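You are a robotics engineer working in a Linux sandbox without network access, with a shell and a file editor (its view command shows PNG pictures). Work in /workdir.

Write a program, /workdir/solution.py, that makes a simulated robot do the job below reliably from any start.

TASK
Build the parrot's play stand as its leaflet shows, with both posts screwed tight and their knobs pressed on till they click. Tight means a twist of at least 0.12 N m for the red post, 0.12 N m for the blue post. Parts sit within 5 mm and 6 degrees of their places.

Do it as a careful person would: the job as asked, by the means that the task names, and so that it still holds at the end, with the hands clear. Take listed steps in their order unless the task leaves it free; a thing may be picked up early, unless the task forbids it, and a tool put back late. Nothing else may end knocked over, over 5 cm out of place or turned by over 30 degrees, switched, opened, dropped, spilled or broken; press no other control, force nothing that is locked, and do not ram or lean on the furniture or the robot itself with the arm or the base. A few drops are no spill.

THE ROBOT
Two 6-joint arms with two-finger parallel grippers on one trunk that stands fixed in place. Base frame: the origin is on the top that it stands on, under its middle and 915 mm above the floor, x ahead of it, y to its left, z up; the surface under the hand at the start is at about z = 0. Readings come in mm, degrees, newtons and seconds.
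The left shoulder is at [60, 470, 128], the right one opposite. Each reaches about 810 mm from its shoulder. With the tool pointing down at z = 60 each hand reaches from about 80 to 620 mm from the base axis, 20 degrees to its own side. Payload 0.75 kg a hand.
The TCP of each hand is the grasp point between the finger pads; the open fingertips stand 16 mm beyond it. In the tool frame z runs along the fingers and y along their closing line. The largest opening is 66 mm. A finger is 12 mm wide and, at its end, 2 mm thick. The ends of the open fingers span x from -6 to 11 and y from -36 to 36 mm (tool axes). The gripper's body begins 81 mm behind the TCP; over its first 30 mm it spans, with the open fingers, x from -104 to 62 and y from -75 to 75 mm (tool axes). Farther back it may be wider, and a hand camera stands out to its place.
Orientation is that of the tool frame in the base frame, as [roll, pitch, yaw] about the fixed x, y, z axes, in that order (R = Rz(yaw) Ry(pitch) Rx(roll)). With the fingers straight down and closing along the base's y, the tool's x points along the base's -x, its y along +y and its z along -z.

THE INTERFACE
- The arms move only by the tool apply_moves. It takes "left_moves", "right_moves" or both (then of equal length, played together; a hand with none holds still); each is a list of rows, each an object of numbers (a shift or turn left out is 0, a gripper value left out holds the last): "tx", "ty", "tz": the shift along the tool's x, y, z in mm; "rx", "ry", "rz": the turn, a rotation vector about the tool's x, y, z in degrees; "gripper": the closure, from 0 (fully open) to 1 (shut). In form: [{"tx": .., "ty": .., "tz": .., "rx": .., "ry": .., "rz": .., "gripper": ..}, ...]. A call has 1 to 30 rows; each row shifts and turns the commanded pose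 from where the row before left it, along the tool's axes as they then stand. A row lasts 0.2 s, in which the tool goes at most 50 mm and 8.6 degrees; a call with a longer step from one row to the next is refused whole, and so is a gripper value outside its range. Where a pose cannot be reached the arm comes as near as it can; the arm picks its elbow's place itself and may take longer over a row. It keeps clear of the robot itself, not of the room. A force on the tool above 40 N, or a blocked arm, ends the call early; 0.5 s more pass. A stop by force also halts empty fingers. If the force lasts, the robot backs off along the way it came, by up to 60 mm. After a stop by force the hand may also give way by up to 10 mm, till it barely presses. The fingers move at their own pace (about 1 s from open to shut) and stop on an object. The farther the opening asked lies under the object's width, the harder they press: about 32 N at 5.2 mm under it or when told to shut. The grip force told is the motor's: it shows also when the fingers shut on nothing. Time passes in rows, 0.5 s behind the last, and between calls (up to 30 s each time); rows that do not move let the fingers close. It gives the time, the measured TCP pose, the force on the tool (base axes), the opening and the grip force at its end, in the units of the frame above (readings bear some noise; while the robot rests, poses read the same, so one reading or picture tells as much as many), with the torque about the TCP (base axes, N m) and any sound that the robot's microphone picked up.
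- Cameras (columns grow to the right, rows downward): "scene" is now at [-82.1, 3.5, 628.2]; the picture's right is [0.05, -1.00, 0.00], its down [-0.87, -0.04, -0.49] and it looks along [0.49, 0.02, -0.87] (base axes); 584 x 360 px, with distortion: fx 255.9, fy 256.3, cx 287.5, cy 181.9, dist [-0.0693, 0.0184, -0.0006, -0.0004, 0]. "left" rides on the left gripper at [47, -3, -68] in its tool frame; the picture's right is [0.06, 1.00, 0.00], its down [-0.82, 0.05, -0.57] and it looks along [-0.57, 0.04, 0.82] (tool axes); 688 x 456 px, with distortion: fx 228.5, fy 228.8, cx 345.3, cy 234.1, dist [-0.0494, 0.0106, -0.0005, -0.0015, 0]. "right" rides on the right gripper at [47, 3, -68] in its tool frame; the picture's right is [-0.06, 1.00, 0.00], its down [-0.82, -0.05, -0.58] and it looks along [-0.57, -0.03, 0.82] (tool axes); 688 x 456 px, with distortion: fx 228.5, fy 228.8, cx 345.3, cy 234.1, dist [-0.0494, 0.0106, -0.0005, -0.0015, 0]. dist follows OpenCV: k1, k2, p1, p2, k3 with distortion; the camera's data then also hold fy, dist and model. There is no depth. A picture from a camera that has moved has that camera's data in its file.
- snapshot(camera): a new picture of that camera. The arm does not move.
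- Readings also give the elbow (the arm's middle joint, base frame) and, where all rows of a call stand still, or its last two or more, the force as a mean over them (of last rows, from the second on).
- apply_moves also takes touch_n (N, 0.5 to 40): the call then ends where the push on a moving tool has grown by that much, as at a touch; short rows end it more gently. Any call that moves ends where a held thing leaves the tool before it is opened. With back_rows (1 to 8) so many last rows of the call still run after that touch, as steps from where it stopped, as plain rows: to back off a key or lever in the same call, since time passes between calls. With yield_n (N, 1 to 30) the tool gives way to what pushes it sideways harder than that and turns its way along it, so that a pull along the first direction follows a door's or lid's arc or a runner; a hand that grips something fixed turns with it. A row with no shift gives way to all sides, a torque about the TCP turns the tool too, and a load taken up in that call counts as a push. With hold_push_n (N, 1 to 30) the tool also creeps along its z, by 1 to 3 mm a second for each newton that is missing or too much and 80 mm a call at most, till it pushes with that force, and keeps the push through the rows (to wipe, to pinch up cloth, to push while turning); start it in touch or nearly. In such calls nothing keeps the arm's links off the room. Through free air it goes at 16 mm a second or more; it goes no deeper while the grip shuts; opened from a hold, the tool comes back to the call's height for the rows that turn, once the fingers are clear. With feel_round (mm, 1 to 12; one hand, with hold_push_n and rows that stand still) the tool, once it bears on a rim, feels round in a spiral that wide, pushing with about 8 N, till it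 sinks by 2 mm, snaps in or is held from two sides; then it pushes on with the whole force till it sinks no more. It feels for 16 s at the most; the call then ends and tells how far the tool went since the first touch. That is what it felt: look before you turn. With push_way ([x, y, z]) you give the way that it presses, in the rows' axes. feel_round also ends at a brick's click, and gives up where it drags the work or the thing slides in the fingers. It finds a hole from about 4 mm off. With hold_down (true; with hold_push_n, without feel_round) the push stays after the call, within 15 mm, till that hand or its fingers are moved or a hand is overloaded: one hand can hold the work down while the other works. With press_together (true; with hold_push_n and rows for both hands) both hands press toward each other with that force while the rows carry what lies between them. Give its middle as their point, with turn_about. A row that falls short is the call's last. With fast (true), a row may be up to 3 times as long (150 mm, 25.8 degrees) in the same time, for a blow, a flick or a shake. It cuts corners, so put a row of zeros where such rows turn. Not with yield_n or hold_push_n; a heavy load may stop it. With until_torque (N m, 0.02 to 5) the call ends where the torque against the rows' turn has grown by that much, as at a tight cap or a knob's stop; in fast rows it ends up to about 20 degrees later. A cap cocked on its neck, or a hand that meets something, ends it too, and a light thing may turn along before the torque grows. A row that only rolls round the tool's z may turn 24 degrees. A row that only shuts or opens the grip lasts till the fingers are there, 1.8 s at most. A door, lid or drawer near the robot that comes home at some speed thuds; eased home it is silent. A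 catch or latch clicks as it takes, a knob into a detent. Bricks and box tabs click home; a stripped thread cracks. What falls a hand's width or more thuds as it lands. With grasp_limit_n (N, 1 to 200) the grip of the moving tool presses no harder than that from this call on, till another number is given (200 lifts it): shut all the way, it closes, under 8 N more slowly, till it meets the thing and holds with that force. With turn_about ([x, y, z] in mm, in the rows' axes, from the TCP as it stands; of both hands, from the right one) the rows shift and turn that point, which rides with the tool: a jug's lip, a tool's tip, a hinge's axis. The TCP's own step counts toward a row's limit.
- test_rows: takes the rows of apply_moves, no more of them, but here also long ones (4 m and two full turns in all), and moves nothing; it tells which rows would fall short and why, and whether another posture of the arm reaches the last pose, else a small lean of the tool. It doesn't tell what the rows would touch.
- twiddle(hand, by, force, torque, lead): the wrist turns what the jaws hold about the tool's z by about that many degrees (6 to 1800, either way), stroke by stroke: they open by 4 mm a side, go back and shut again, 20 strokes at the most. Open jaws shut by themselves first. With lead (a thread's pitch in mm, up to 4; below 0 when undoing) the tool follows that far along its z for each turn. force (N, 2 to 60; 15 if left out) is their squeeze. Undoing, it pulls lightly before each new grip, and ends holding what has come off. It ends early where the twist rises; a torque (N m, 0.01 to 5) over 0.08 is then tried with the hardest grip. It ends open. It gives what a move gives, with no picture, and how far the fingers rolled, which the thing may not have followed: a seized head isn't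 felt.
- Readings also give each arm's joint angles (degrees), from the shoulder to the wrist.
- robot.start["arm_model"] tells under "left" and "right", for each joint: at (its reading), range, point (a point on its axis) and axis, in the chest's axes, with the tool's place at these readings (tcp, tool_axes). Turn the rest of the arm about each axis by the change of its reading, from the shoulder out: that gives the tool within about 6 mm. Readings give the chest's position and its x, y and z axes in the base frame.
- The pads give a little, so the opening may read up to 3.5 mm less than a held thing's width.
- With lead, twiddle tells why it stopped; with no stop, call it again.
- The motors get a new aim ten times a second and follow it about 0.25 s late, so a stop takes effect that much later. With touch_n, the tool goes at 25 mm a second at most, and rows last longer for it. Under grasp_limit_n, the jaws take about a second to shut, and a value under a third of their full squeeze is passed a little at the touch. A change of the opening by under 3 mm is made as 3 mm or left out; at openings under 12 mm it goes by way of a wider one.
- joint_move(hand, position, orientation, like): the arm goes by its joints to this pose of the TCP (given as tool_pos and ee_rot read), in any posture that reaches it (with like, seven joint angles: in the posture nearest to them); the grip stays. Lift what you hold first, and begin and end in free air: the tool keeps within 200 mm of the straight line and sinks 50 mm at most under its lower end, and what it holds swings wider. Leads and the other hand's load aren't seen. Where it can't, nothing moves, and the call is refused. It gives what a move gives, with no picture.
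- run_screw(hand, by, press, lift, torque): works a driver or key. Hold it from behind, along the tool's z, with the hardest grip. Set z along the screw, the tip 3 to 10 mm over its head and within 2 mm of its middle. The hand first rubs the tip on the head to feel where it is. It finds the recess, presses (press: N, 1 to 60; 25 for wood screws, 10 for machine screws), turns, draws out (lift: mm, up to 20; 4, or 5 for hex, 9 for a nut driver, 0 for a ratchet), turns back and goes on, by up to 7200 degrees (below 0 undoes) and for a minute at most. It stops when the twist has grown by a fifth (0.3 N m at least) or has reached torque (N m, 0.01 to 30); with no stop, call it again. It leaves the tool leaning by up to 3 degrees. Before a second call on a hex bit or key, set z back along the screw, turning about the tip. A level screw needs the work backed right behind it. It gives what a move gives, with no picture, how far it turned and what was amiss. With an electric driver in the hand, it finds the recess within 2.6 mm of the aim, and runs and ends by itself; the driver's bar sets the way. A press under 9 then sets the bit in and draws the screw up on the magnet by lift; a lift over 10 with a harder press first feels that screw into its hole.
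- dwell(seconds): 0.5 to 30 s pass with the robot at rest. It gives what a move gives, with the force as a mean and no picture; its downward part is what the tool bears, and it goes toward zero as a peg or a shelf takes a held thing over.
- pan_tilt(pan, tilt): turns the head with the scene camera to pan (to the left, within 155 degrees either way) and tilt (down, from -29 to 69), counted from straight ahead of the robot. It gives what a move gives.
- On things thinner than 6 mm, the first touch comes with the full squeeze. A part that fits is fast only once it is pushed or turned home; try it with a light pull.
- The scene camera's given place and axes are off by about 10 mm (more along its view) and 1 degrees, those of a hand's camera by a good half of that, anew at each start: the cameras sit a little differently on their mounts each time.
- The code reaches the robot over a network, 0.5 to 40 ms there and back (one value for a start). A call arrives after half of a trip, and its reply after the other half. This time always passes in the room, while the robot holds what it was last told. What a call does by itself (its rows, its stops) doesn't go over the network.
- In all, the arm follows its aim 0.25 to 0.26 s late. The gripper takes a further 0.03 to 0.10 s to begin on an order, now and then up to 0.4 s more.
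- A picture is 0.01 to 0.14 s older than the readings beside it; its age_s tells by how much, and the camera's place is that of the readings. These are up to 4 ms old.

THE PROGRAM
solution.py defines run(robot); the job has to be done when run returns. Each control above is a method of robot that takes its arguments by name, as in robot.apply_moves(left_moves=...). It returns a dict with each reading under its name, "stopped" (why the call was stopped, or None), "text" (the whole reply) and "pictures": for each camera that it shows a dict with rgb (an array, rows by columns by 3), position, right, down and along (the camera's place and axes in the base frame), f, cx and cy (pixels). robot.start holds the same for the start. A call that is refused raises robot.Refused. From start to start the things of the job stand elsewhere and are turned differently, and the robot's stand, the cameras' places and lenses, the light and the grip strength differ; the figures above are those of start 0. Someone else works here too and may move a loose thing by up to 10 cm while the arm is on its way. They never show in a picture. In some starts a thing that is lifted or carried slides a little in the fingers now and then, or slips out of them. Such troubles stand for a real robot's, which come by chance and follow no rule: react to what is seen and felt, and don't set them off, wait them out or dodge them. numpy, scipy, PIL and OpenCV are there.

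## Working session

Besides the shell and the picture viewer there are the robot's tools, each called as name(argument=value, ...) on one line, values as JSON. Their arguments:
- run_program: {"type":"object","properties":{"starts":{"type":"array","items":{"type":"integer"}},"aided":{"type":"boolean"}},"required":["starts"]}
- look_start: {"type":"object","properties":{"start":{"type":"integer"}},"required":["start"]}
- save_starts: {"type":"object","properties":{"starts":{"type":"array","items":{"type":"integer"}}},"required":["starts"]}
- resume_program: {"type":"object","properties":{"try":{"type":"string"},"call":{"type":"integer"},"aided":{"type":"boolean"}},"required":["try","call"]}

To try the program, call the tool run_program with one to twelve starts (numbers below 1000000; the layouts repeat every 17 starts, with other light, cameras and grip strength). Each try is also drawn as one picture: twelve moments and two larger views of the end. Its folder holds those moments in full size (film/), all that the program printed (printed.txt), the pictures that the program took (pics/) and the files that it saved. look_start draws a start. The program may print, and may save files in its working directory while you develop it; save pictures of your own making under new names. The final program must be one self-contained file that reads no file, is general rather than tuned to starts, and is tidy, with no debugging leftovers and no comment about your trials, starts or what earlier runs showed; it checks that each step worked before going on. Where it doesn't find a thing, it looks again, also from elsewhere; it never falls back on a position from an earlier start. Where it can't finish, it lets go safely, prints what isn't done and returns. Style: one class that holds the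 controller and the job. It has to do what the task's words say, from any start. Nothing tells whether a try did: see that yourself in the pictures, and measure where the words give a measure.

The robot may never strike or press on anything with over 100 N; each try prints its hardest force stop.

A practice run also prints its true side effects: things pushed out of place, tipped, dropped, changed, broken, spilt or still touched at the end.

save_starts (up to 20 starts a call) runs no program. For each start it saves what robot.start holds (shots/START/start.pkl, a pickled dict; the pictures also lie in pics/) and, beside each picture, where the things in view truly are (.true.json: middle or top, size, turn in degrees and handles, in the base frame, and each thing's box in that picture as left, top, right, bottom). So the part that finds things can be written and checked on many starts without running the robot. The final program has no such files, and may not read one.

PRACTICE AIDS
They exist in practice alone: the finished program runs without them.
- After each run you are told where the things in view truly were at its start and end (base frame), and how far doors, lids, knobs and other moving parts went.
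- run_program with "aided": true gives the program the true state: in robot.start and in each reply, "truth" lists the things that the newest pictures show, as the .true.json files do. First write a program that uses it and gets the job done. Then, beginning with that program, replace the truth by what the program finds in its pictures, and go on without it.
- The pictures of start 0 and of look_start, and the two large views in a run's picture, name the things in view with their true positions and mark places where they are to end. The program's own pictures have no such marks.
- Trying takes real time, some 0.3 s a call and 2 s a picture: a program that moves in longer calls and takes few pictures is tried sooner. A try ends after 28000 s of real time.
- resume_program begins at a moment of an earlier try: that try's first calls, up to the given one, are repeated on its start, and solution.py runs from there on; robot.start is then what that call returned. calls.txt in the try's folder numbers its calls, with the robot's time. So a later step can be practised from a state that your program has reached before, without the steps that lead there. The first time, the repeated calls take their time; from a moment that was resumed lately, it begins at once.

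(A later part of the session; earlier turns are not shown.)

```bash
cd /workdir && cat src/a_geometry.py src/b_shapes.py src/c_parts.py
```

```text
"""Builds the parrot's play stand with two arms, steered by the hand cameras.

Lengths are in mm and angles in degrees.  A pose is a 4 x 4 matrix, in the robot's base frame unless said otherwise.
"""
from types import SimpleNamespace as Record

import cv2
import numpy as np
from scipy.linalg import block_diag
from scipy.spatial.transform import Rotation

X, Y, Z = np.eye(3)


# ---------------------------------------------------------------- poses (most of these also take stacks of them)

def length(v):
    return np.linalg.norm(v, axis=-1)


def unit(v):
    v = np.asarray(v, float)
    return v / np.maximum(length(v), 1e-9)[..., None]


def cross(a, b):
    return a[..., [1, 2, 0]] * b[..., [2, 0, 1]] - a[..., [2, 0, 1]] * b[..., [1, 2, 0]]


def turn(vector):
    """The rotation matrix of a rotation vector."""
    return cv2.Rodrigues(np.radians(np.asarray(vector, float)))[0]


def turn_of(matrix):
    """The rotation vector of a rotation matrix."""
    return Rotation.from_matrix(matrix[..., :3, :3]).as_rotvec(degrees=True)


def about(axis, angle):
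    """The pose that turns about axis 0, 1 or 2."""
    angle = np.radians(angle)
    i, j = (axis + 1) % 3, (axis + 2) % 3
    t = np.zeros(np.shape(angle) + (4, 4))
    t[..., axis, axis] = t[..., 3, 3] = 1
    t[..., i, i] = t[..., j, j] = np.cos(angle)
    t[..., j, i], t[..., i, j] = np.sin(angle), -np.sin(angle)
    return t


def pose(place=(0, 0, 0), axes=None):
    t = np.tile(np.eye(4), np.shape(place)[:-1] + (1, 1))
    t[..., :3, 3] = place
    if axes is not None:
        t[..., :3, :3] = axes
    return t


def flat(x, y, z, yaw=0.0):
    return pose((x, y, z)) @ about(2, yaw)


def inverse(t):
    back = np.swapaxes(t[..., :3, :3], -1, -2)
    return pose(-(back @ t[..., :3, 3:])[..., 0], back)


def apply(t, points):
    return np.asarray(points, float) @ np.swapaxes(t[..., :3, :3], -1, -2) + (t[..., None, :3, 3] if t.ndim > 2 else t[:3, 3])


def shifted(t, shift):
    return pose(shift) @ t


def nudged(t, step):
    """The pose shifted by step[:3] and turned about its own origin by step[3:], in the outer axes."""
    return pose(t[:3, 3] + step[:3], turn(step[3:6]) @ t[:3, :3])


def gap(a, b):
    """The step with which nudged() takes pose a to pose b."""
    return np.r_[b[:3, 3] - a[:3, 3], turn_of(b[:3, :3] @ a[:3, :3].T)]


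def between(a, b, count):
    """So many evenly spaced poses after a, up to b."""
    step = gap(a, b)
    return np.array([nudged(a, step * (i + 1) / count) for i in range(count)])


def yaw_of(t):
    return np.degrees(np.arctan2(t[1, 0], t[0, 0]))


def wrap(angle, period=360.0):
    return (angle + period / 2) % period - period / 2


def angle_between(a, b):
    return np.degrees(np.arccos(np.clip((unit(a) * unit(b)).sum(-1), -1, 1)))


def align(a, b):
    """The smallest rotation that takes direction a to direction b."""
    return turn(unit(np.cross(a, b)) * angle_between(a, b))


def twists(points, axes):
    """How turns of one degree about these axes shift and turn whatever lies at the origin: a column for each."""
    axes = np.radians(axes)
    return np.vstack([cross(np.broadcast_to(points, axes.shape), axes).T, axes.T])


# ---------------------------------------------------------------- shapes
# A shape lists what of a thing can be seen (edges, rods, a ball), the room it takes up (solids), and the paint to
# look for when searching for it (probes).  An edge is a set of points, each with its tangent and the normals of the
# two faces that meet there; a painted edge lies within one face.

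HUES = ('wood', 'red', 'blue', 'green', 'yellow', 'orange', 'dark', 'steel', 'finger')
STEP = 3.0


def edge(points, tangents, first, second, hue, painted=False, step=STEP):
    rows = np.zeros((len(points), 15))
    rows[:, 0:3], rows[:, 3:6], rows[:, 6:9], rows[:, 9:12] = points, tangents, first, second
    rows[:, 12:] = HUES.index(hue), step, painted
    return rows


def spread(a, b, step=STEP):
    a, b = np.asarray(a, float), np.asarray(b, float)
    count = max(2, round(length(b - a) / step))
    return a + np.outer((np.arange(count) + 1) / (count + 1), b - a)


def line(a, b, first, second, hue, painted=False, step=STEP):
    return edge(spread(a, b, step), unit(np.subtract(b, a)), first, second, hue, painted, step)


def spokes(count, axis=Z):
    """So many directions all round an axis."""
    u = unit(cross(axis, Y if abs(axis[1]) < 0.9 else X))
    angles = np.linspace(0, 2 * np.pi, count, endpoint=False)
    return np.outer(np.cos(angles), u) + np.outer(np.sin(angles), cross(axis, u))


def circle(centre, axis, radius, hue, painted=False, side=1, step=2.5, bevel=(0, 0)):
    """A rim whose flat face looks along axis; side is -1 where the thing lies outside the circle."""
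    out = spokes(max(12, round(6.3 * radius / step)), axis)
    return edge(centre + radius * out, cross(axis, out), unit(axis + bevel[0] * side * out),
                unit(side * out + bevel[1] * axis), hue, painted, step)


def outline(corners, normal, hue, painted=False, step=STEP):
    """The edges of a flat face whose corners run anticlockwise about its normal."""
    corners = np.asarray(corners, float)
    return np.vstack([line(a, b, normal, unit(cross(b - a, normal)), hue, painted, step)
                      for a, b in zip(corners, np.roll(corners, -1, 0))])


def prism(corners, rise, hue, step=STEP):
    """The edges of a face (corners anticlockwise about rise) that is drawn out by rise."""
    corners, up = np.asarray(corners, float), unit(rise)
    rows = [outline(corners + rise, up, hue, step=step), outline(corners[::-1], -up, hue, step=step)]
    for a, b, c in zip(np.roll(corners, 1, 0), corners, np.roll(corners, -1, 0)):
        if cross(b - a, c - b) @ up > 0:
            rows.append(line(b, b + rise, unit(cross(b - a, up)), unit(cross(c - b, up)), hue, step=step))
    return np.vstack(rows)


def rectangle(x0, x1, y0, y1, z):
    return [(x0, y0, z), (x1, y0, z), (x1, y1, z), (x0, y1, z)]


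def rod(a, b, radius, hue):
    points = spread(a, b)
    rows = np.zeros((len(points), 9))
    rows[:, 0:3], rows[:, 3:6], rows[:, 6:] = points, unit(np.subtract(b, a)), (radius, HUES.index(hue), STEP)
    return rows


def box(x0, x1, y0, y1, z0, z1, round_about=None):
    """A solid: a box, or the cylinder in it about the given axis (0, 1 or 2)."""
    low, high = np.array([x0, y0, z0], float), np.array([x1, y1, z1], float)
    return Record(middle=(low + high) / 2, half=(high - low) / 2, axis=round_about)


def drum(radius, z0, z1, x=0.0, y=0.0):
    return box(x - radius, x + radius, y - radius, y + radius, z0, z1, 2)


def lattice(xs, ys, zs):
    return np.stack(np.meshgrid(xs, ys, zs, indexing='ij'), -1).reshape(-1, 3).astype(float)


def beads(solid, most=8.0):
    """Spheres (x, y, z, radius) that fill a solid."""
    radius = min(most, solid.half.min())
    reach = solid.half - radius
    points = lattice(*[np.linspace(-r, r, int(np.ceil(2 * r / max(1.5 * radius, 9))) + 1) for r in reach])
    if solid.axis is not None:
        across = np.arange(3) != solid.axis
        points[:, across] /= np.maximum(length(points[:, across]) / max(reach[across][0], 1e-6), 1)[:, None]
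    return np.c_[points + solid.middle, np.full(len(points), radius)]


def moved_spheres(t, spheres):
    centres = apply(t, spheres[:, :3])
    return np.concatenate([centres, np.broadcast_to(spheres[:, 3:], centres.shape[:-1] + (1,))], -1)


def sphere_gaps(spheres, others):
    """The distance from each sphere to the nearest of the others."""
    squares = (spheres[..., :3] ** 2).sum(-1)[..., None] + (others[:, :3] ** 2).sum(-1) - 2 * spheres[..., :3] @ others[:, :3].T
    return (np.sqrt(np.maximum(squares, 0)) - spheres[..., 3:] - others[:, 3]).min(-1)


def shape(edges=(), rods=(), ball=None, solids=(), probes=(), period=0, rest=0.0, falls=()):
    """period is the turn about z after which it looks the same (0: any), rest the height of its origin on a top.

    falls are the other poses in which it may come to lie on a top.
    """
    corners = np.array([solid.middle + sign * solid.half for solid in solids for sign in (-1, 1)] or [np.zeros(3)])
    middle, half = (corners.max(0) + corners.min(0)) / 2, np.ptp(corners, axis=0) / 2
    return Record(edges=np.vstack([np.zeros((0, 15)), *edges]), rods=np.vstack([np.zeros((0, 9)), *rods]), ball=ball,
                  solids=solids, beads=np.vstack([np.zeros((0, 4)), *map(beads, solids)]), middle=middle, half=half,
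                  radius=length(half) + 2, probes=probes, period=period, lies=[pose(rest * Z), *falls])


def turnable(form, place):
    """Whether a turn about the vertical shows on a shape in that pose."""
    return bool(form.period or abs(place[2, 2]) < 0.9)


def contour(form, eye):
    """The points of a shape that can show as an edge from eye: rows of point, tangent, outward way, hue, spacing."""
    e = form.edges
    sight = unit(eye - e[:, 0:3])
    first, second = (sight * e[:, 6:9]).sum(1), (sight * e[:, 9:12]).sum(1)
    painted = e[:, 14] > 0
    out = np.where(painted[:, None], e[:, 9:12], e[:, 6:9] + e[:, 9:12])
    rows = [np.c_[e[:, 0:6], out, e[:, 12:14]][np.where(painted, first > 0.15, first * second < 0)]]
    r = form.rods
    across = eye - r[:, 0:3]
    across -= (across * r[:, 3:6]).sum(1, keepdims=True) * r[:, 3:6]
    cos = r[:, 6] / np.maximum(length(across), 1e-6)
    r, across, cos = r[cos < 0.9], unit(across[cos < 0.9]), cos[cos < 0.9, None]
    for sign in (1, -1):
        out = cos * across + sign * np.sqrt(1 - cos ** 2) * cross(r[:, 3:6], across)
        rows.append(np.c_[r[:, 0:3] + r[:, 6:7] * out, r[:, 3:6], out, r[:, 7:9]])
    if form.ball:
        middle, radius, hue = form.ball
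        way = unit(eye - middle)
        cos = min(radius / length(eye - middle), 0.9)
        rim = circle(middle + radius * cos * way, way, radius * np.sqrt(1 - cos ** 2), hue, step=2.0)
        rows.append(np.c_[rim[:, 0:6], rim[:, 9:14]][rim[:, 2] > 1.0])
    return np.vstack(rows)


def hides(solid, eye, points, margins):
    """Which of the points lie behind the solid, grown by their margins, as seen from eye."""
    start, way, half = eye - solid.middle, points - eye, np.maximum(solid.half + margins[:, None], 0.1)
    way = np.where(np.abs(way) < 1e-9, 1e-9, way)
    a, b = (-half - start) / way, (half - start) / way
    enter, leave = np.minimum(a, b), np.maximum(a, b)
    if solid.axis is not None:
        i, j = [k for k in range(3) if k != solid.axis]
        square = way[:, i] ** 2 + way[:, j] ** 2
        middle = -(start[i] * way[:, i] + start[j] * way[:, j]) / square
        chord = middle ** 2 - (start[i] ** 2 + start[j] ** 2 - half[:, i] ** 2) / square
        root = np.sqrt(np.maximum(chord, 0))
        enter[:, i], leave[:, i] = middle - root, np.where(chord > 0, middle + root, -1)
    enter, leave = enter.max(1), leave.min(1)
    return (enter < leave) & (enter < 1 - (2.0 + 2 * np.maximum(margins, 0)) / length(way)) & (leave > 0)


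def behind_spheres(spheres, eye, points):
    """For each of the points, whether any sphere (x, y, z, radius) stands between it and eye."""
    centres = spheres[:, :3] - eye
    along = unit(points - eye) @ centres.T
    return (((centres ** 2).sum(1) - along ** 2 < spheres[:, 3] ** 2) & (along > 0)
            & (along < length(points - eye)[:, None])).any(1)


def distance_to(solid, points):
    """The distance of the points from the solid, below zero inside it."""
    d = np.abs(points - solid.middle)
    if solid.axis is None:
        d = d - solid.half
    else:
        i, j = [k for k in range(3) if k != solid.axis]
        d = np.stack([np.hypot(d[..., i], d[..., j]) - solid.half[i], d[..., solid.axis] - solid.half[solid.axis]], -1)
    return length(np.maximum(d, 0)) + np.minimum(d.max(-1), 0)


# ---------------------------------------------------------------- the kit

TRAY_FLOOR, TRAY_RIM, BASE_TOP = 5.0, 13.0, 26.0
POST_X, POST_Y, STUD, SHOULDER, POST_LENGTH = 108.0, 72.0, 14.0, 174.0, 205.0
SLOT_X, SLOT_Y, SLOT_DEPTH = 45.0, -30.0, 16.0
CUP_X, CUP_Y = 100.0, -55.0
STAIRS = [(-52.5 + 35 * k, 50.0 + 28 * k) for k in range(4)]  # middle and top of each step of a ladder side
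NOTCH_DEPTH, PEG = 12.0, 4.4
BOTH = (-1, 1)


def base_shape():
    edges = [prism(rectangle(-140, 140, -110, 110, 0), BASE_TOP * Z, 'wood', 5.0)]
    probes = [(lattice((-125, -65, -20, 20, 65, 125), (-98, -5, 25), [BASE_TOP]), 'wood', 1.0),
              (spokes(24) * [190, 160, 0] + BASE_TOP * Z, 'wood', -0.3)]
    for sign, hue in zip(BOTH, ('red', 'blue')):
        disc = np.array([sign * POST_X, POST_Y, BASE_TOP])
        edges += [circle(disc, Z, 28.7, hue, True),
                  outline(rectangle(sign * SLOT_X - 4.35, sign * SLOT_X + 4.35, SLOT_Y - 70.4, SLOT_Y + 70.4, BASE_TOP),
                          Z, 'dark', True)]
        probes += [(disc + 21 * spokes(8), hue, 1.0), (disc + 37 * spokes(8), hue, -0.5)]
    return shape(edges, solids=[box(-140, 140, -110, 110, 0, BASE_TOP),
                                *[drum(29, BASE_TOP, BASE_TOP + 8.5, sign * CUP_X, CUP_Y) for sign in BOTH]],
                 probes=probes, period=360)


def post_shape(hue):
    """The origin is the tip of the threaded stud."""
    heights = np.linspace(35, 165, 6)
    return shape([circle(SHOULDER * Z, Z, 11, hue), circle(STUD * Z, -Z, 11, hue), circle(POST_LENGTH * Z, Z, 5, 'wood')],
                 [rod((STUD + 8) * Z, SHOULDER * Z, 11, hue), rod(SHOULDER * Z, (POST_LENGTH - 1) * Z, 5, 'wood')],
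                 solids=[drum(3, 0, STUD), drum(11, STUD, SHOULDER), drum(5, SHOULDER, POST_LENGTH)],
                 probes=[(lattice((-4, 4), (-4, 4), heights), hue, 1.0), (lattice((-14, 14), (-14, 14), heights), hue, -0.4),
                         (lattice([0], [0], (0, 200)), hue, -0.3), (lattice([0], [0], (182, 190, 198)), 'wood', 0.1)],
                 rest=3.0, falls=[pose((-94, 0, 11)) @ about(1, 90)])


def ring_shape(hue):
    edges = [circle(13.7 * Z, Z, 12, hue, side=-1)]
    for top, way in ((16, Z), (0, -Z)):
        edges += [circle(top * Z - 2.3 * way, way, 24, hue, bevel=(1, 0)), circle(top * Z, way, 21.7, hue, bevel=(0, 1))]
    return shape(edges, [rod(2 * Z, 14 * Z, 24, hue)], solids=[drum(6, 0.5, 15.5, *17.5 * way[:2]) for way in spokes(12)],
                 probes=[(18 * spokes(12) + 14 * Z, hue, 1.0), (35 * spokes(12) + 9 * Z, hue, -0.7)])


def knob_shape(hue):
    return shape(ball=(11.9 * Z, 15.7, hue), solids=[drum(14.5, 6.5, 17.5), drum(10.5, 0, 23.5)],
                 probes=[(9 * spokes(8) + 12 * Z, hue, 1.0), (25 * spokes(12) + 12 * Z, hue, -2.0)])


def perch_shape():
    ends = [(sign * POST_X - 12, sign * POST_X + 12) for sign in BOTH]
    along = np.linspace(-114, 114, 14)
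    return shape([*[prism(rectangle(*end, -12, 12, 0), 18 * Z, 'wood') for end in ends],
                  *[circle(np.array([sign * POST_X, 0, 18]), Z, 5.5, 'dark', True, step=2) for sign in BOTH]],
                 [rod((-96, 0, 9), (96, 0, 9), 9, 'wood')],
                 solids=[box(-96, 96, -9, 9, 0, 18, 0), *[box(*end, -12, 12, 0, 18) for end in ends]],
                 probes=[(lattice(along, (-4, 4), [10]), 'wood', 1.0), (lattice(along, (-19, 19), [10]), 'wood', -1.0),
                         (lattice((-130, 130), [0], [10]), 'wood', -0.3)], period=180)


def side_shape():
    """A ladder side stands across x, with its tall end toward +y."""
    corners, solids, inside, outside = [(-70, 0), (70, 0)], [], [], [(0, -80, 25), (0, 80, 25), (0, 80, 105)]
    for middle, top in STAIRS[::-1]:
        floor = top - NOTCH_DEPTH
        corners += [(middle + 17.5, top), (middle + 5.1, top), (middle + 5.1, floor), (middle - 5.1, floor),
                    (middle - 5.1, top), (middle - 17.5, top)]
        solids += [box(-4, 4, middle - 17.5, middle + 17.5, 0, floor), box(-4, 4, middle - 17.5, middle - 5.1, floor - 5, top),
                   box(-4, 4, middle + 5.1, middle + 17.5, floor - 5, top)]
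        inside += [(0, middle + shift, height) for shift in (-11, 11) for height in (15, top - 5)]
        outside += [(0, middle - 5, top + 15), (-12, middle, 0), (12, middle, 0)]
    edges = prism([(-4, y, z) for y, z in corners], 8 * X, 'orange')
    return shape([edges[(edges[:, 2] > 12) | (np.abs(edges[:, 1]) > 45)]], solids=solids, period=360,
                 probes=[(np.array(inside, float), 'orange', 1.0), (np.array(outside, float), 'orange', -0.8)])


def rung_shape():
    """The origin is the middle of the rung, which lies along x."""
    along = np.linspace(-35, 35, 6)
    return shape([circle(sign * end * X, sign * X, radius, 'wood', step=2) for sign in BOTH for end, radius in ((39, 7.5), (55, PEG))],
                 [rod(-39 * X, 39 * X, 7.5, 'wood'), *[rod(sign * 39 * X, sign * 55 * X, PEG, 'wood') for sign in BOTH]],
                 solids=[box(-39, 39, -7.5, 7.5, -7.5, 7.5, 0), box(-55, 55, -PEG, PEG, -PEG, PEG, 0)],
                 probes=[(lattice(along, (-3, 3), [0]), 'wood', 0.75), (lattice((-49, 49), [0], [0]), 'wood', 0.25),
                         (lattice(along, (-15, 15), [0]), 'wood', -1.0), (lattice((-64, 64), [0], [0]), 'wood', -0.5)],
                 period=180, rest=7.3)


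def cup_shape():
    return shape([circle(35 * Z, Z, 27.5, 'steel', True)], solids=[drum(22, 0, 18), drum(26, 18, 34)],
                 probes=[(27.5 * way[None] + 35 * Z, 'rim %d' % (k % 12), 1 / 24) for k, way in enumerate(spokes(24))])


def finger_shape(opening):
    """The edges of the fingers that their own camera sees, in the tool's frame."""
    lines = (((7, 0, 16), (-2.4, 0, 15.9), (0, -1, 0.3)), ((-2.4, 0, 15.9), (-28.86, 7.25, -55), (-0.3, -1, 0)),
             ((7.84, 2.43, 14), (15.29, 19.91, -25), (1, 1, 0)))
    return shape([line((a + opening / 2 * Y) * [1, sign, 1], (b + opening / 2 * Y) * [1, sign, 1], (0.3, 0, -1),
                       np.multiply(out, [1, sign, 1]), 'finger', True, 2.0) for a, b, out in lines for sign in BOTH])


def kit():
    """The shape of each thing by its name, in the order in which they are best searched for."""
    return {'base': base_shape(), 'red post': post_shape('red'), 'blue post': post_shape('blue'),
            'red knob': knob_shape('red'), 'blue knob': knob_shape('blue'),
            'yellow ring': ring_shape('yellow'), 'green ring': ring_shape('green'), 'perch': perch_shape(),
            **{f'side {k}': side_shape() for k in (1, 2)}, **{f'rung {k}': rung_shape() for k in (1, 2, 3, 4)},
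            **{f'cup {k}': cup_shape() for k in (1, 2)}}
```

```bash
cd /workdir && cat src/d_vision.py src/e_arm.py
```

```text
# ---------------------------------------------------------------- pictures

# Hue angle (from, to) and saturation (from, to) of each paint in the plane of log(R/G) and log(G/B).
PAINTS = {'wood': (42, 88, 0.1, 0.66), 'red': (-16, 11, 0.45, 9), 'blue': (-142, -98, 0.3, 9),
          'green': (112, 158, 0.28, 9), 'yellow': (69, 100, 0.47, 9), 'orange': (20, 54, 0.5, 9)}


def ramp(value, middle, width):
    return np.clip((value - middle) / width + 0.5, 0, 1)


def camera_pose(data):
    return pose(data['position'], Rotation.from_matrix(np.array([data['right'], data['down'], data['along']]).T).as_matrix())


def develop(data):
    """A picture with its lens, its camera's pose as read, and its colours set against the white."""
    rgb = np.asarray(data['rgb'], np.float32)
    soft = cv2.GaussianBlur(rgb, (0, 0), 0.7)
    log = np.log(soft + 10)
    a, b = log[..., 0] - log[..., 1], log[..., 1] - log[..., 2]
    pale = (soft.min(2) > 100) & (soft.max(2) < 252)
    white = np.zeros(2)
    for reach in (0.2, 0.12, 0.08):
        near = pale & (np.hypot(a - white[0], b - white[1]) < reach)
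        if near.sum() > 1500:
            white = np.array([np.median(a[near]), np.median(b[near])])
    a, b = a - white[0], b - white[1]
    return Record(rgb=soft, light=log.mean(2), hue=np.degrees(np.arctan2(b, a)), strength=np.hypot(a, b),
                  focal=np.array([data['f'], data.get('fy', data['f'])]), centre=np.array([data['cx'], data['cy']]),
                  lens=np.array(data.get('dist', np.zeros(5)), float), size=np.array(rgb.shape[1::-1]),
                  pose=camera_pose(data), free=np.ones(rgb.shape[:2], np.uint8), maps={})


def paint_map(picture, hue):
    """How much each pixel looks like that paint, from 0 to 1."""
    if hue not in picture.maps:
        a0, a1, s0, s1 = PAINTS[hue]
        picture.maps[hue] = (ramp(picture.hue, a0, 10) * ramp(picture.hue, a1, -10) * ramp(picture.strength, s0, 0.5 * s0)
                             * ramp(picture.strength, s1, -0.2) * ramp(picture.rgb.max(2), 45, 25)).astype(np.float32)
    return picture.maps[hue]


def project(picture, points):
    """The pixels of points in the camera's frame; what lies behind the camera comes out far off."""
    k1, k2, p1, p2, k3 = picture.lens
    depth = np.maximum(points[..., 2], 1e-3)
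    x, y = np.clip(points[..., 0] / depth, -3, 3), np.clip(points[..., 1] / depth, -3, 3)
    r2 = x * x + y * y
    radial = 1 + np.minimum(r2, 4) * (k1 + np.minimum(r2, 4) * (k2 + np.minimum(r2, 4) * k3))
    return np.stack([x * radial + 2 * p1 * x * y + p2 * (r2 + 2 * x * x),
                     y * radial + p1 * (r2 + 2 * y * y) + 2 * p2 * x * y], -1) * picture.focal + picture.centre


def pixels_of(picture, points):
    return project(picture, apply(inverse(picture.pose), points))


def sample(image, pixels):
    pixels = pixels.astype(np.float32)
    return cv2.remap(image, pixels[..., 0], pixels[..., 1], cv2.INTER_LINEAR, borderMode=cv2.BORDER_REPLICATE)


def in_view(picture, pixels, border=4):
    inside = ((pixels > border) & (pixels < picture.size - 1 - border)).all(-1)
    index = np.clip(np.rint(pixels), 0, picture.size - 1).astype(int)
    return inside & (picture.free[index[..., 1], index[..., 0]] > 0)


def blank_fingers(picture, mount, opening):
    """Marks the pixels that the camera's own fingers cover."""
    corners = np.array([(-38, 9.8, -80), (-2.4, 0, 16), (8, 0, 17), (8, 2.5, 15), (17, 23, -33), (20, 60, -37), (20, 120, -50)])
    covered = np.zeros_like(picture.free)
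    for sign in BOTH:
        pixels = project(picture, apply(inverse(mount), (corners + opening / 2 * Y) * [1, sign, 1]))
        pixels = np.vstack([pixels, picture.centre + [sign * 900, 500], [pixels[0, 0], picture.centre[1] + 500]])
        cv2.fillPoly(covered, [np.rint(pixels).astype(np.int32)], 1)
    picture.free[cv2.dilate(covered, np.ones((7, 7))) > 0] = 0


def visible_marks(picture, scene, spheres):
    """The contour points of the things in scene, a list of (shape, pose), that nothing hides."""
    eye = picture.pose[:3, 3]
    rows = []
    for owner, (form, place) in enumerate(scene):
        c = contour(form, apply(inverse(place), eye))
        rows.append(np.c_[apply(place, c[:, 0:3]), c[:, 3:6] @ place[:3, :3].T, c[:, 6:9] @ place[:3, :3].T, c[:, 9:],
                          np.full(len(c), owner)])
    rows = np.vstack(rows)
    rows = rows[((rows[:, :3] - eye) @ picture.pose[:3, 2] > 12) & in_view(picture, pixels_of(picture, rows[:, :3]))]
    hidden = behind_spheres(spheres, eye, rows[:, :3])
    for owner, (form, place) in enumerate(scene):
        middle = apply(place, form.middle) - eye
        near = np.flatnonzero(~hidden & (length(cross(unit(rows[:, :3] - eye), middle)) < form.radius))
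        back = inverse(place)
        for solid in form.solids if len(near) else ():
            hidden[near] |= hides(solid, apply(back, eye), apply(back, rows[near, :3]), np.where(rows[near, 11] == owner, -0.7, 0.6))
    rows = rows[~hidden]
    points = rows[:, :3]
    pixels = pixels_of(picture, points)
    slopes = np.stack([(pixels_of(picture, points + 0.1 * axis) - pixels) / 0.1 for axis in (X, Y, Z)], 2)
    along, outward = (slopes @ rows[:, 3:6, None])[..., 0], (slopes @ rows[:, 6:9, None])[..., 0]
    normals = unit(along)[:, ::-1] * [1, -1]
    normals *= np.sign((outward * normals).sum(1, keepdims=True))
    return Record(points=points, pixels=pixels, normals=normals, slopes=(normals[:, :, None] * slopes).sum(1),
                  hues=rows[:, 9].astype(int), owners=rows[:, 11].astype(int),
                  weights=np.minimum(length(along) * rows[:, 10] / 2.5, 1.0))


def find_edges(picture, marks, reaches):
    """Searches across each mark, as far as its reach, for its edge: the offset in pixels and whether there was one."""
    offsets = np.arange(-np.ceil(reaches.max()) - 3, np.ceil(reaches.max()) + 3.1, 0.5)
    grid = marks.pixels[:, None] + offsets[:, None] * marks.normals[:, None]
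    along = marks.normals[:, None, ::-1] * [1, -1]
    colours = (sample(picture.rgb, grid) + sample(picture.rgb, grid + along) + sample(picture.rgb, grid - along)) / 3
    slope = np.zeros(grid.shape[:2])
    slope[:, 1:-1] = length(colours[:, 2:] - colours[:, :-2])
    fits = np.zeros(grid.shape[:2])
    for index in np.unique(marks.hues):
        rows, hue = marks.hues == index, HUES[index]
        values = sample(paint_map(picture, hue) if hue in PAINTS else picture.light, grid[rows])
        inner, outer = np.roll(values, 4, 1), np.roll(values, -4, 1)
        if hue in PAINTS:
            fits[rows] = inner * (1 - 0.7 * outer) * np.minimum(slope[rows] / 14, 1) * ramp(slope[rows], 40, 200)
        elif hue == 'steel':
            fits[rows] = np.minimum(slope[rows] / 60, 1)
        else:
            fits[rows] = np.minimum((outer - inner) / (1.2 if hue == 'dark' else 1.0), 1)
    peak = (slope >= np.roll(slope, 1, 1)) & (slope > np.roll(slope, -1, 1)) & (np.abs(offsets) <= reaches[:, None])
    fits *= peak & (fits > 0.1) & in_view(picture, grid, 2)
    best = np.argmax(fits * np.exp(-(offsets / reaches[:, None]) ** 2), 1)
    rows = np.arange(len(best))
    found = fits[rows, best] > 0
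    best = np.clip(best, 1, len(offsets) - 2)
    left, middle, right = slope[rows, best - 1], slope[rows, best], slope[rows, best + 1]
    fine = np.clip(0.5 * (left - right) / np.minimum(left - 2 * middle + right, -1e-6), -0.5, 0.5)
    return offsets[best] + 0.5 * fine, found


def top_view(picture, hue, xs, ys, height):
    """What shows at each spot of a level: a paint, or for 'rim k' an edge across the k-th of twelve directions."""
    pixels = pixels_of(picture, lattice(xs, ys, [height])).reshape(len(xs), len(ys), 2)
    seen = in_view(picture, pixels)
    if hue in PAINTS:
        return sample(paint_map(picture, hue), pixels) * seen
    down, right = np.gradient(cv2.GaussianBlur(sample(picture.light, pixels), (0, 0), 0.6), xs[1] - xs[0])
    way = spokes(24)[int(hue.split()[1])]
    across, along = np.abs(down * way[0] + right * way[1]), np.abs(down * way[1] - right * way[0])
    return cv2.dilate(np.clip((across - 1.5 * along) / 0.04, 0, 1).astype(np.float32), np.ones((2, 2))) * seen


def likely_places(picture, form, lie, floor, low, high, cell=2.0):
    """Where between the corners low and high a shape may lie so on a floor: (score up to 1, pose), best first."""
    lie = shifted(lie, floor * Z)
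    rim = int(max(np.abs(apply(lie, points)[:, :2]).max() for points, _, _ in form.probes) * 1.5 / cell) + 1
    xs, ys = [np.arange(a - rim * cell, b + rim * cell, cell) for a, b in zip(low, high)]
    size = np.array([len(xs), len(ys)]) - 2 * rim
    best, best_yaw, views = np.full(size, -9.0), np.zeros(size), {}
    for yaw in np.arange(0, max(form.period if lie[2, 2] > 0.9 else 360 * turnable(form, lie), 1), 4.0):
        score = np.zeros(size, np.float32)
        for points, hue, weight in form.probes:
            for x, y, z in apply(about(2, yaw) @ lie, points).round(1):
                if (hue, z) not in views:
                    views[hue, z] = top_view(picture, hue, xs, ys, z).astype(np.float32)
                i, j = rim + round(x / cell), rim + round(y / cell)
                score += np.float32(weight / len(points)) * views[hue, z][i:i + size[0], j:j + size[1]]
        best_yaw[score > best] = yaw
        best = np.maximum(best, score)
    best = best / sum(max(weight, 0) for _, _, weight in form.probes)
    smooth = cv2.GaussianBlur(best, (0, 0), 0.8)
    span = 2 * int(15 / cell) + 1
    peaks = np.argwhere((smooth >= cv2.dilate(smooth, np.ones((span, span)))) & (best > 0.2))
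    return sorted(((best[i, j], flat(xs[i + rim], ys[j + rim], 0, best_yaw[i, j]) @ lie) for i, j in peaks),
                  key=lambda found: -found[0])


# ---------------------------------------------------------------- the arms

HANDS = ('left', 'right')
SHOULDERS = {'left': np.array([60.0, 470.0, 128.0]), 'right': np.array([60.0, -470.0, 128.0])}
MIRROR = {'left': np.array([-1, 1, 1, -1, 1, -1]), 'right': np.ones(6)}
UPPER_ARM, ELBOW_BEND, FOREARM, HAND = 305.94, 11.31, 300.0, 200.0
JOINT_LOW, JOINT_HIGH = np.array([-120, -95, 30, -165, -98, -168]), np.array([120, 64, 168, 165, 122, 168])
DOWN = about(1, 180.0)
OPEN = 66.0
LEVERS = np.array([8.0, 8.0, 6.5, 3.5, 4.0, 1.8])  # about how far each joint moves the gripper, per degree
# How far each joint trails its command: per N m that it bears, by friction, and by friction per N m.
TRAIL = np.array([[0, -0.155, -0.13, -0.3, -0.3, 0], [0.27, 0.15, 0.28, 0.12, 0.1, 0.24], [0, 0.07, 0.03, 0, 0, 0]]).T
TRAIL_SPREAD = np.array([[0, 0.03, 0.03, 0.15, 0.15, 0], [0.08, 0.1, 0.1, 0.04, 0.05, 0.08], [0, 0.01, 0.01, 0, 0, 0]]).T


def joints_of(reading, hand):
    return np.delete(np.array(reading[hand + '_joint angles'], float), 2) * MIRROR[hand]


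def links(hand, q):
    """The tool's pose, and a point and the axis of each joint.  Joint angles are counted alike for both arms."""
    base = pose(SHOULDERS[hand]) @ about(2, q[..., 0])
    elbow = base @ about(1, q[..., 1] + ELBOW_BEND) @ pose(UPPER_ARM * Z) @ about(1, q[..., 2] - ELBOW_BEND)
    wrist = elbow @ pose(FOREARM * Z) @ about(2, q[..., 3])
    tool = wrist @ about(1, q[..., 4]) @ about(2, q[..., 5]) @ pose(HAND * Z)
    return (tool, np.stack([t[..., :3, 3] for t in (base, base, elbow, wrist, wrist, wrist)], -2),
            np.stack([t[..., :3, k] for t, k in zip((base, base, elbow, wrist, wrist, tool), (2, 1, 1, 2, 1, 2))], -2))


def joints_for(hand, tool, near=np.zeros(6)):
    """The joint angles for a pose of the tool, with the forearm's roll nearest to that of near; NaN out of reach."""
    wrist = tool[..., :3, 3] - HAND * tool[..., :3, 2] - SHOULDERS[hand]
    out, up, span = length(wrist[..., :2]), wrist[..., 2], length(wrist)
    span = np.where((span > 60) & (span < UPPER_ARM + FOREARM), span, np.nan)
    upper = np.arctan2(out, up) - np.arccos((span ** 2 + UPPER_ARM ** 2 - FOREARM ** 2) / (2 * span * UPPER_ARM))
    fore = np.degrees(np.arctan2(out - UPPER_ARM * np.sin(upper), up - UPPER_ARM * np.cos(upper)))
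    q1, q2 = np.degrees(np.arctan2(wrist[..., 1], wrist[..., 0])), np.degrees(upper) - ELBOW_BEND
    rest = about(1, -fore) @ about(2, -q1) @ tool
    q4, q5, q6 = np.degrees([np.arctan2(rest[..., 1, 2], rest[..., 0, 2]), np.arccos(np.clip(rest[..., 2, 2], -1, 1)),
                             np.arctan2(rest[..., 2, 1], -rest[..., 2, 0])])
    flip = np.abs(wrap(q4 - near[..., 3])) > 90
    return np.stack([q1, q2, fore - q2, wrap(q4 + 180 * flip), np.where(flip, -q5, q5), wrap(q6 + 180 * flip)], -1)


def leeway(q):
    """How far the nearest joint is from the end of its useful range."""
    return np.nan_to_num(np.minimum(q - JOINT_LOW, JOINT_HIGH - q).min(-1), nan=-99)


def burdens(hand, q):
    """The torque of the arm's own weight on each joint, in N m."""
    tool, points, axes = links(hand, q)
    centres = np.array([points[1:3].mean(0), points[2:4].mean(0), apply(tool, (-10, 0, -120))])
    weights = np.array([[8, 7.5, 9]] * 2 + [[0, 7.5, 9]] + [[0, 0, 9]] * 3) / 1000
    return (cross(((centres - points[:, None]) * weights[..., None]).sum(1), -Z) * axes).sum(1)


# Spheres (x, y, z, radius) in the tool's frame: a shut finger, from its tip up, and the gripper's body.
FINGER = np.array([(2.7 + x * (11 - 0.34 * z - radius) + 0.03 * (z - 16), 1.2 - 0.1 * z + radius, z, radius)
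                   for z, radius in ((14.3, 1.7), (8, 3), (0, 4.5), (-11, 6.5), (-25, 9), (-45, 12)) for x in BOTH]
                  + [(7 * x, 18, -68, 13) for x in BOTH])
GRIPPER = np.vstack([*[beads(solid, 17) for solid in (box(-19, 19, -80, 80, -106, -73), box(-42, 25, -20, 20, -138, -88),
                                                       box(-40, 40, -40, 40, -175, -130))],
                     [(53, 0, -84, 11), (48, 0, -76, 9), (36, 0, -88, 7)],
                     [(x, y, z, 15) for x, z in ((-94, -111), (-76, -120), (-56, -124)) for y in (-18, 0, 18)]])
TIPS, FINGERS, LIMBS = 12, 2 * len(FINGER), 16  # how many of an arm's spheres, counted from the front or the back


def arm_spheres(hand, q, opening):
    """Spheres that fill the arm."""
    tool, points, _ = links(hand, q)
    fingers = ((FINGER + [0, opening / 2, 0, 0])[:, None] * [[1, 1, 1, 1], [1, -1, 1, 1]]).reshape(-1, 4)
    shares = np.linspace(0, 1, LIMBS // 2)[:, None]
    limbs = np.concatenate([points[..., k, None, :] * (1 - shares) + points[..., k + 1, None, :] * shares for k in (1, 2)], -2)
    return np.concatenate([moved_spheres(tool, np.vstack([fingers, GRIPPER])),
                           np.concatenate([limbs, np.full(limbs.shape[:-1] + (1,), 48.0)], -1)], -2)


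# ---------------------------------------------------------------- where each part belongs, and ways to hold it

def seats():
    """Where each part belongs, in the frame of the base and in the order of the leaflet."""
    foot, shoulder = BASE_TOP - SLOT_DEPTH, BASE_TOP - STUD + SHOULDER
    return {'red post': flat(-POST_X, POST_Y, BASE_TOP - STUD), 'blue post': flat(POST_X, POST_Y, BASE_TOP - STUD),
            'yellow ring': flat(-POST_X, POST_Y, BASE_TOP), 'green ring': flat(POST_X, POST_Y, BASE_TOP),
            'perch': flat(0, POST_Y, shoulder),
            'red knob': flat(-POST_X, POST_Y, shoulder + 18), 'blue knob': flat(POST_X, POST_Y, shoulder + 18),
            'side 1': flat(-SLOT_X, SLOT_Y, foot), 'side 2': flat(SLOT_X, SLOT_Y, foot),
            **{f'rung {k + 1}': flat(0, SLOT_Y + middle, foot + top - NOTCH_DEPTH + PEG) for k, (middle, top) in enumerate(STAIRS)},
            'cup 1': flat(-CUP_X, CUP_Y, BASE_TOP), 'cup 2': flat(CUP_X, CUP_Y, BASE_TOP)}


def hold_at(point, lean=0.0, yaw=0.0, depth=0.0, roll=0.0):
    """A tool pose whose pads close on the point, depth beyond the TCP; it leans with its camera's side down."""
    return pose(point) @ about(0, roll) @ about(2, yaw) @ about(1, -lean) @ DOWN @ pose((-2.5, 0, -depth))


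def style(width, opening, turns, holds, rims, within, ends=(0, 0, 0), rest=0.0, back=35.0, squeeze=200):
    """How a part is handled.

    holds are pairs of a tool pose and a cost, and turns are those that leave the part as it was.  On its way down to
    its seat the part has to pass rims at the given heights, with its ends (this point and the opposite one) aimed
    within so much; it comes to rest at a height of rest.
    """
    return Record(width=width, opening=opening, turns=turns, rims=rims, within=within, rest=rest, back=back, squeeze=squeeze,
                  ends=np.outer(BOTH, ends), holds=np.array([hold for hold, _ in holds]), costs=np.array([cost for _, cost in holds]))


ANY_YAW, EITHER_WAY = about(2, np.arange(0, 360, 15.0)), about(2, np.array([0.0, 180.0]))
STYLES = {
    'post': style(22, 50, ANY_YAW, [(hold_at(height * Z, lean, depth=depth), abs(height - 52) / 12 + abs(lean - 56) / 40 + depth / 4)
                                    for height in (52, 64, 76, 100) for lean in (56, 68, 80) for depth in (2, 9)],
                  [STUD], [0.35], rest=6.5),
    'ring': style(48, OPEN, ANY_YAW, [(hold_at(9.5 * Z, 52, depth=10), 0)], [POST_LENGTH - STUD, SHOULDER - STUD], [3, 0.6]),
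    'perch': style(18, 30, EITHER_WAY, [(hold_at((x, 0, 9), lean, 0, 9, roll), abs(x) / 30 + abs(lean) / 50 + abs(roll) / 25)
                                        for x in (0, -25, 25) for lean in (0, -20, 20, 35, 48) for roll in (0, -12, 12, -22, 22)],
                   [POST_LENGTH - SHOULDER], [0.6], POST_X * X),
    'knob': style(31, 52, ANY_YAW, [(hold_at(12.5 * Z, lean, depth=9), abs(lean - 20) / 30) for lean in (0, 20, 35, 50, 60)], [13], [0.5], rest=2),
    'side': style(8, 32, np.eye(4)[None], [(hold_at((0, y, z), lean, yaw), abs(y - 10) / 30 + abs(z - 72) / 40 + abs(lean) / 60)
                                           for y, z in ((17, 72), (17, 85), (0, 65), (0, 72), (-15, 55)) for yaw in (-90, 90)
                                           for lean in (0, -15, 15, -30, 30, 45)], [SLOT_DEPTH], [0.4], 70 * Y, back=60),
    'rung': style(15, 36, (EITHER_WAY[:, None] @ about(0, np.arange(-50, 51, 10.0))).reshape(-1, 4, 4),
                  [(hold_at((0, 0, 0), lean, depth=10), abs(lean) / 30) for lean in (0, -15, 15, 30)], [NOTCH_DEPTH + 2], [1.0], SLOT_X * X),
    'cup': style(55, OPEN, ANY_YAW, [(hold_at(33 * Z, lean, depth=2), abs(lean) / 30) for lean in (0, 15, 30, 45, 60)], [8.5], [2.5])}
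SCREW_HOLD = pose((SHOULDER - 14) * Z) @ DOWN


def sideways(errors):
    """The worse of the sideways misses of two ends."""
    return length(errors[:4].reshape(2, 2)).max()


def trim(errors, rates, joints, level=False):
    """The small turn of some joints that best undoes the sideways misses of two ends, a tilt and a height."""
    weights = 1 / np.array([0.3, 0.3, 0.3, 0.3, 0.7, 0.7, 0.4 if level else 1.5])
    rates = rates * joints * weights[:, None]
    return -np.linalg.solve(rates.T @ rates + 0.4 * np.eye(6), rates.T @ (errors * weights))
```

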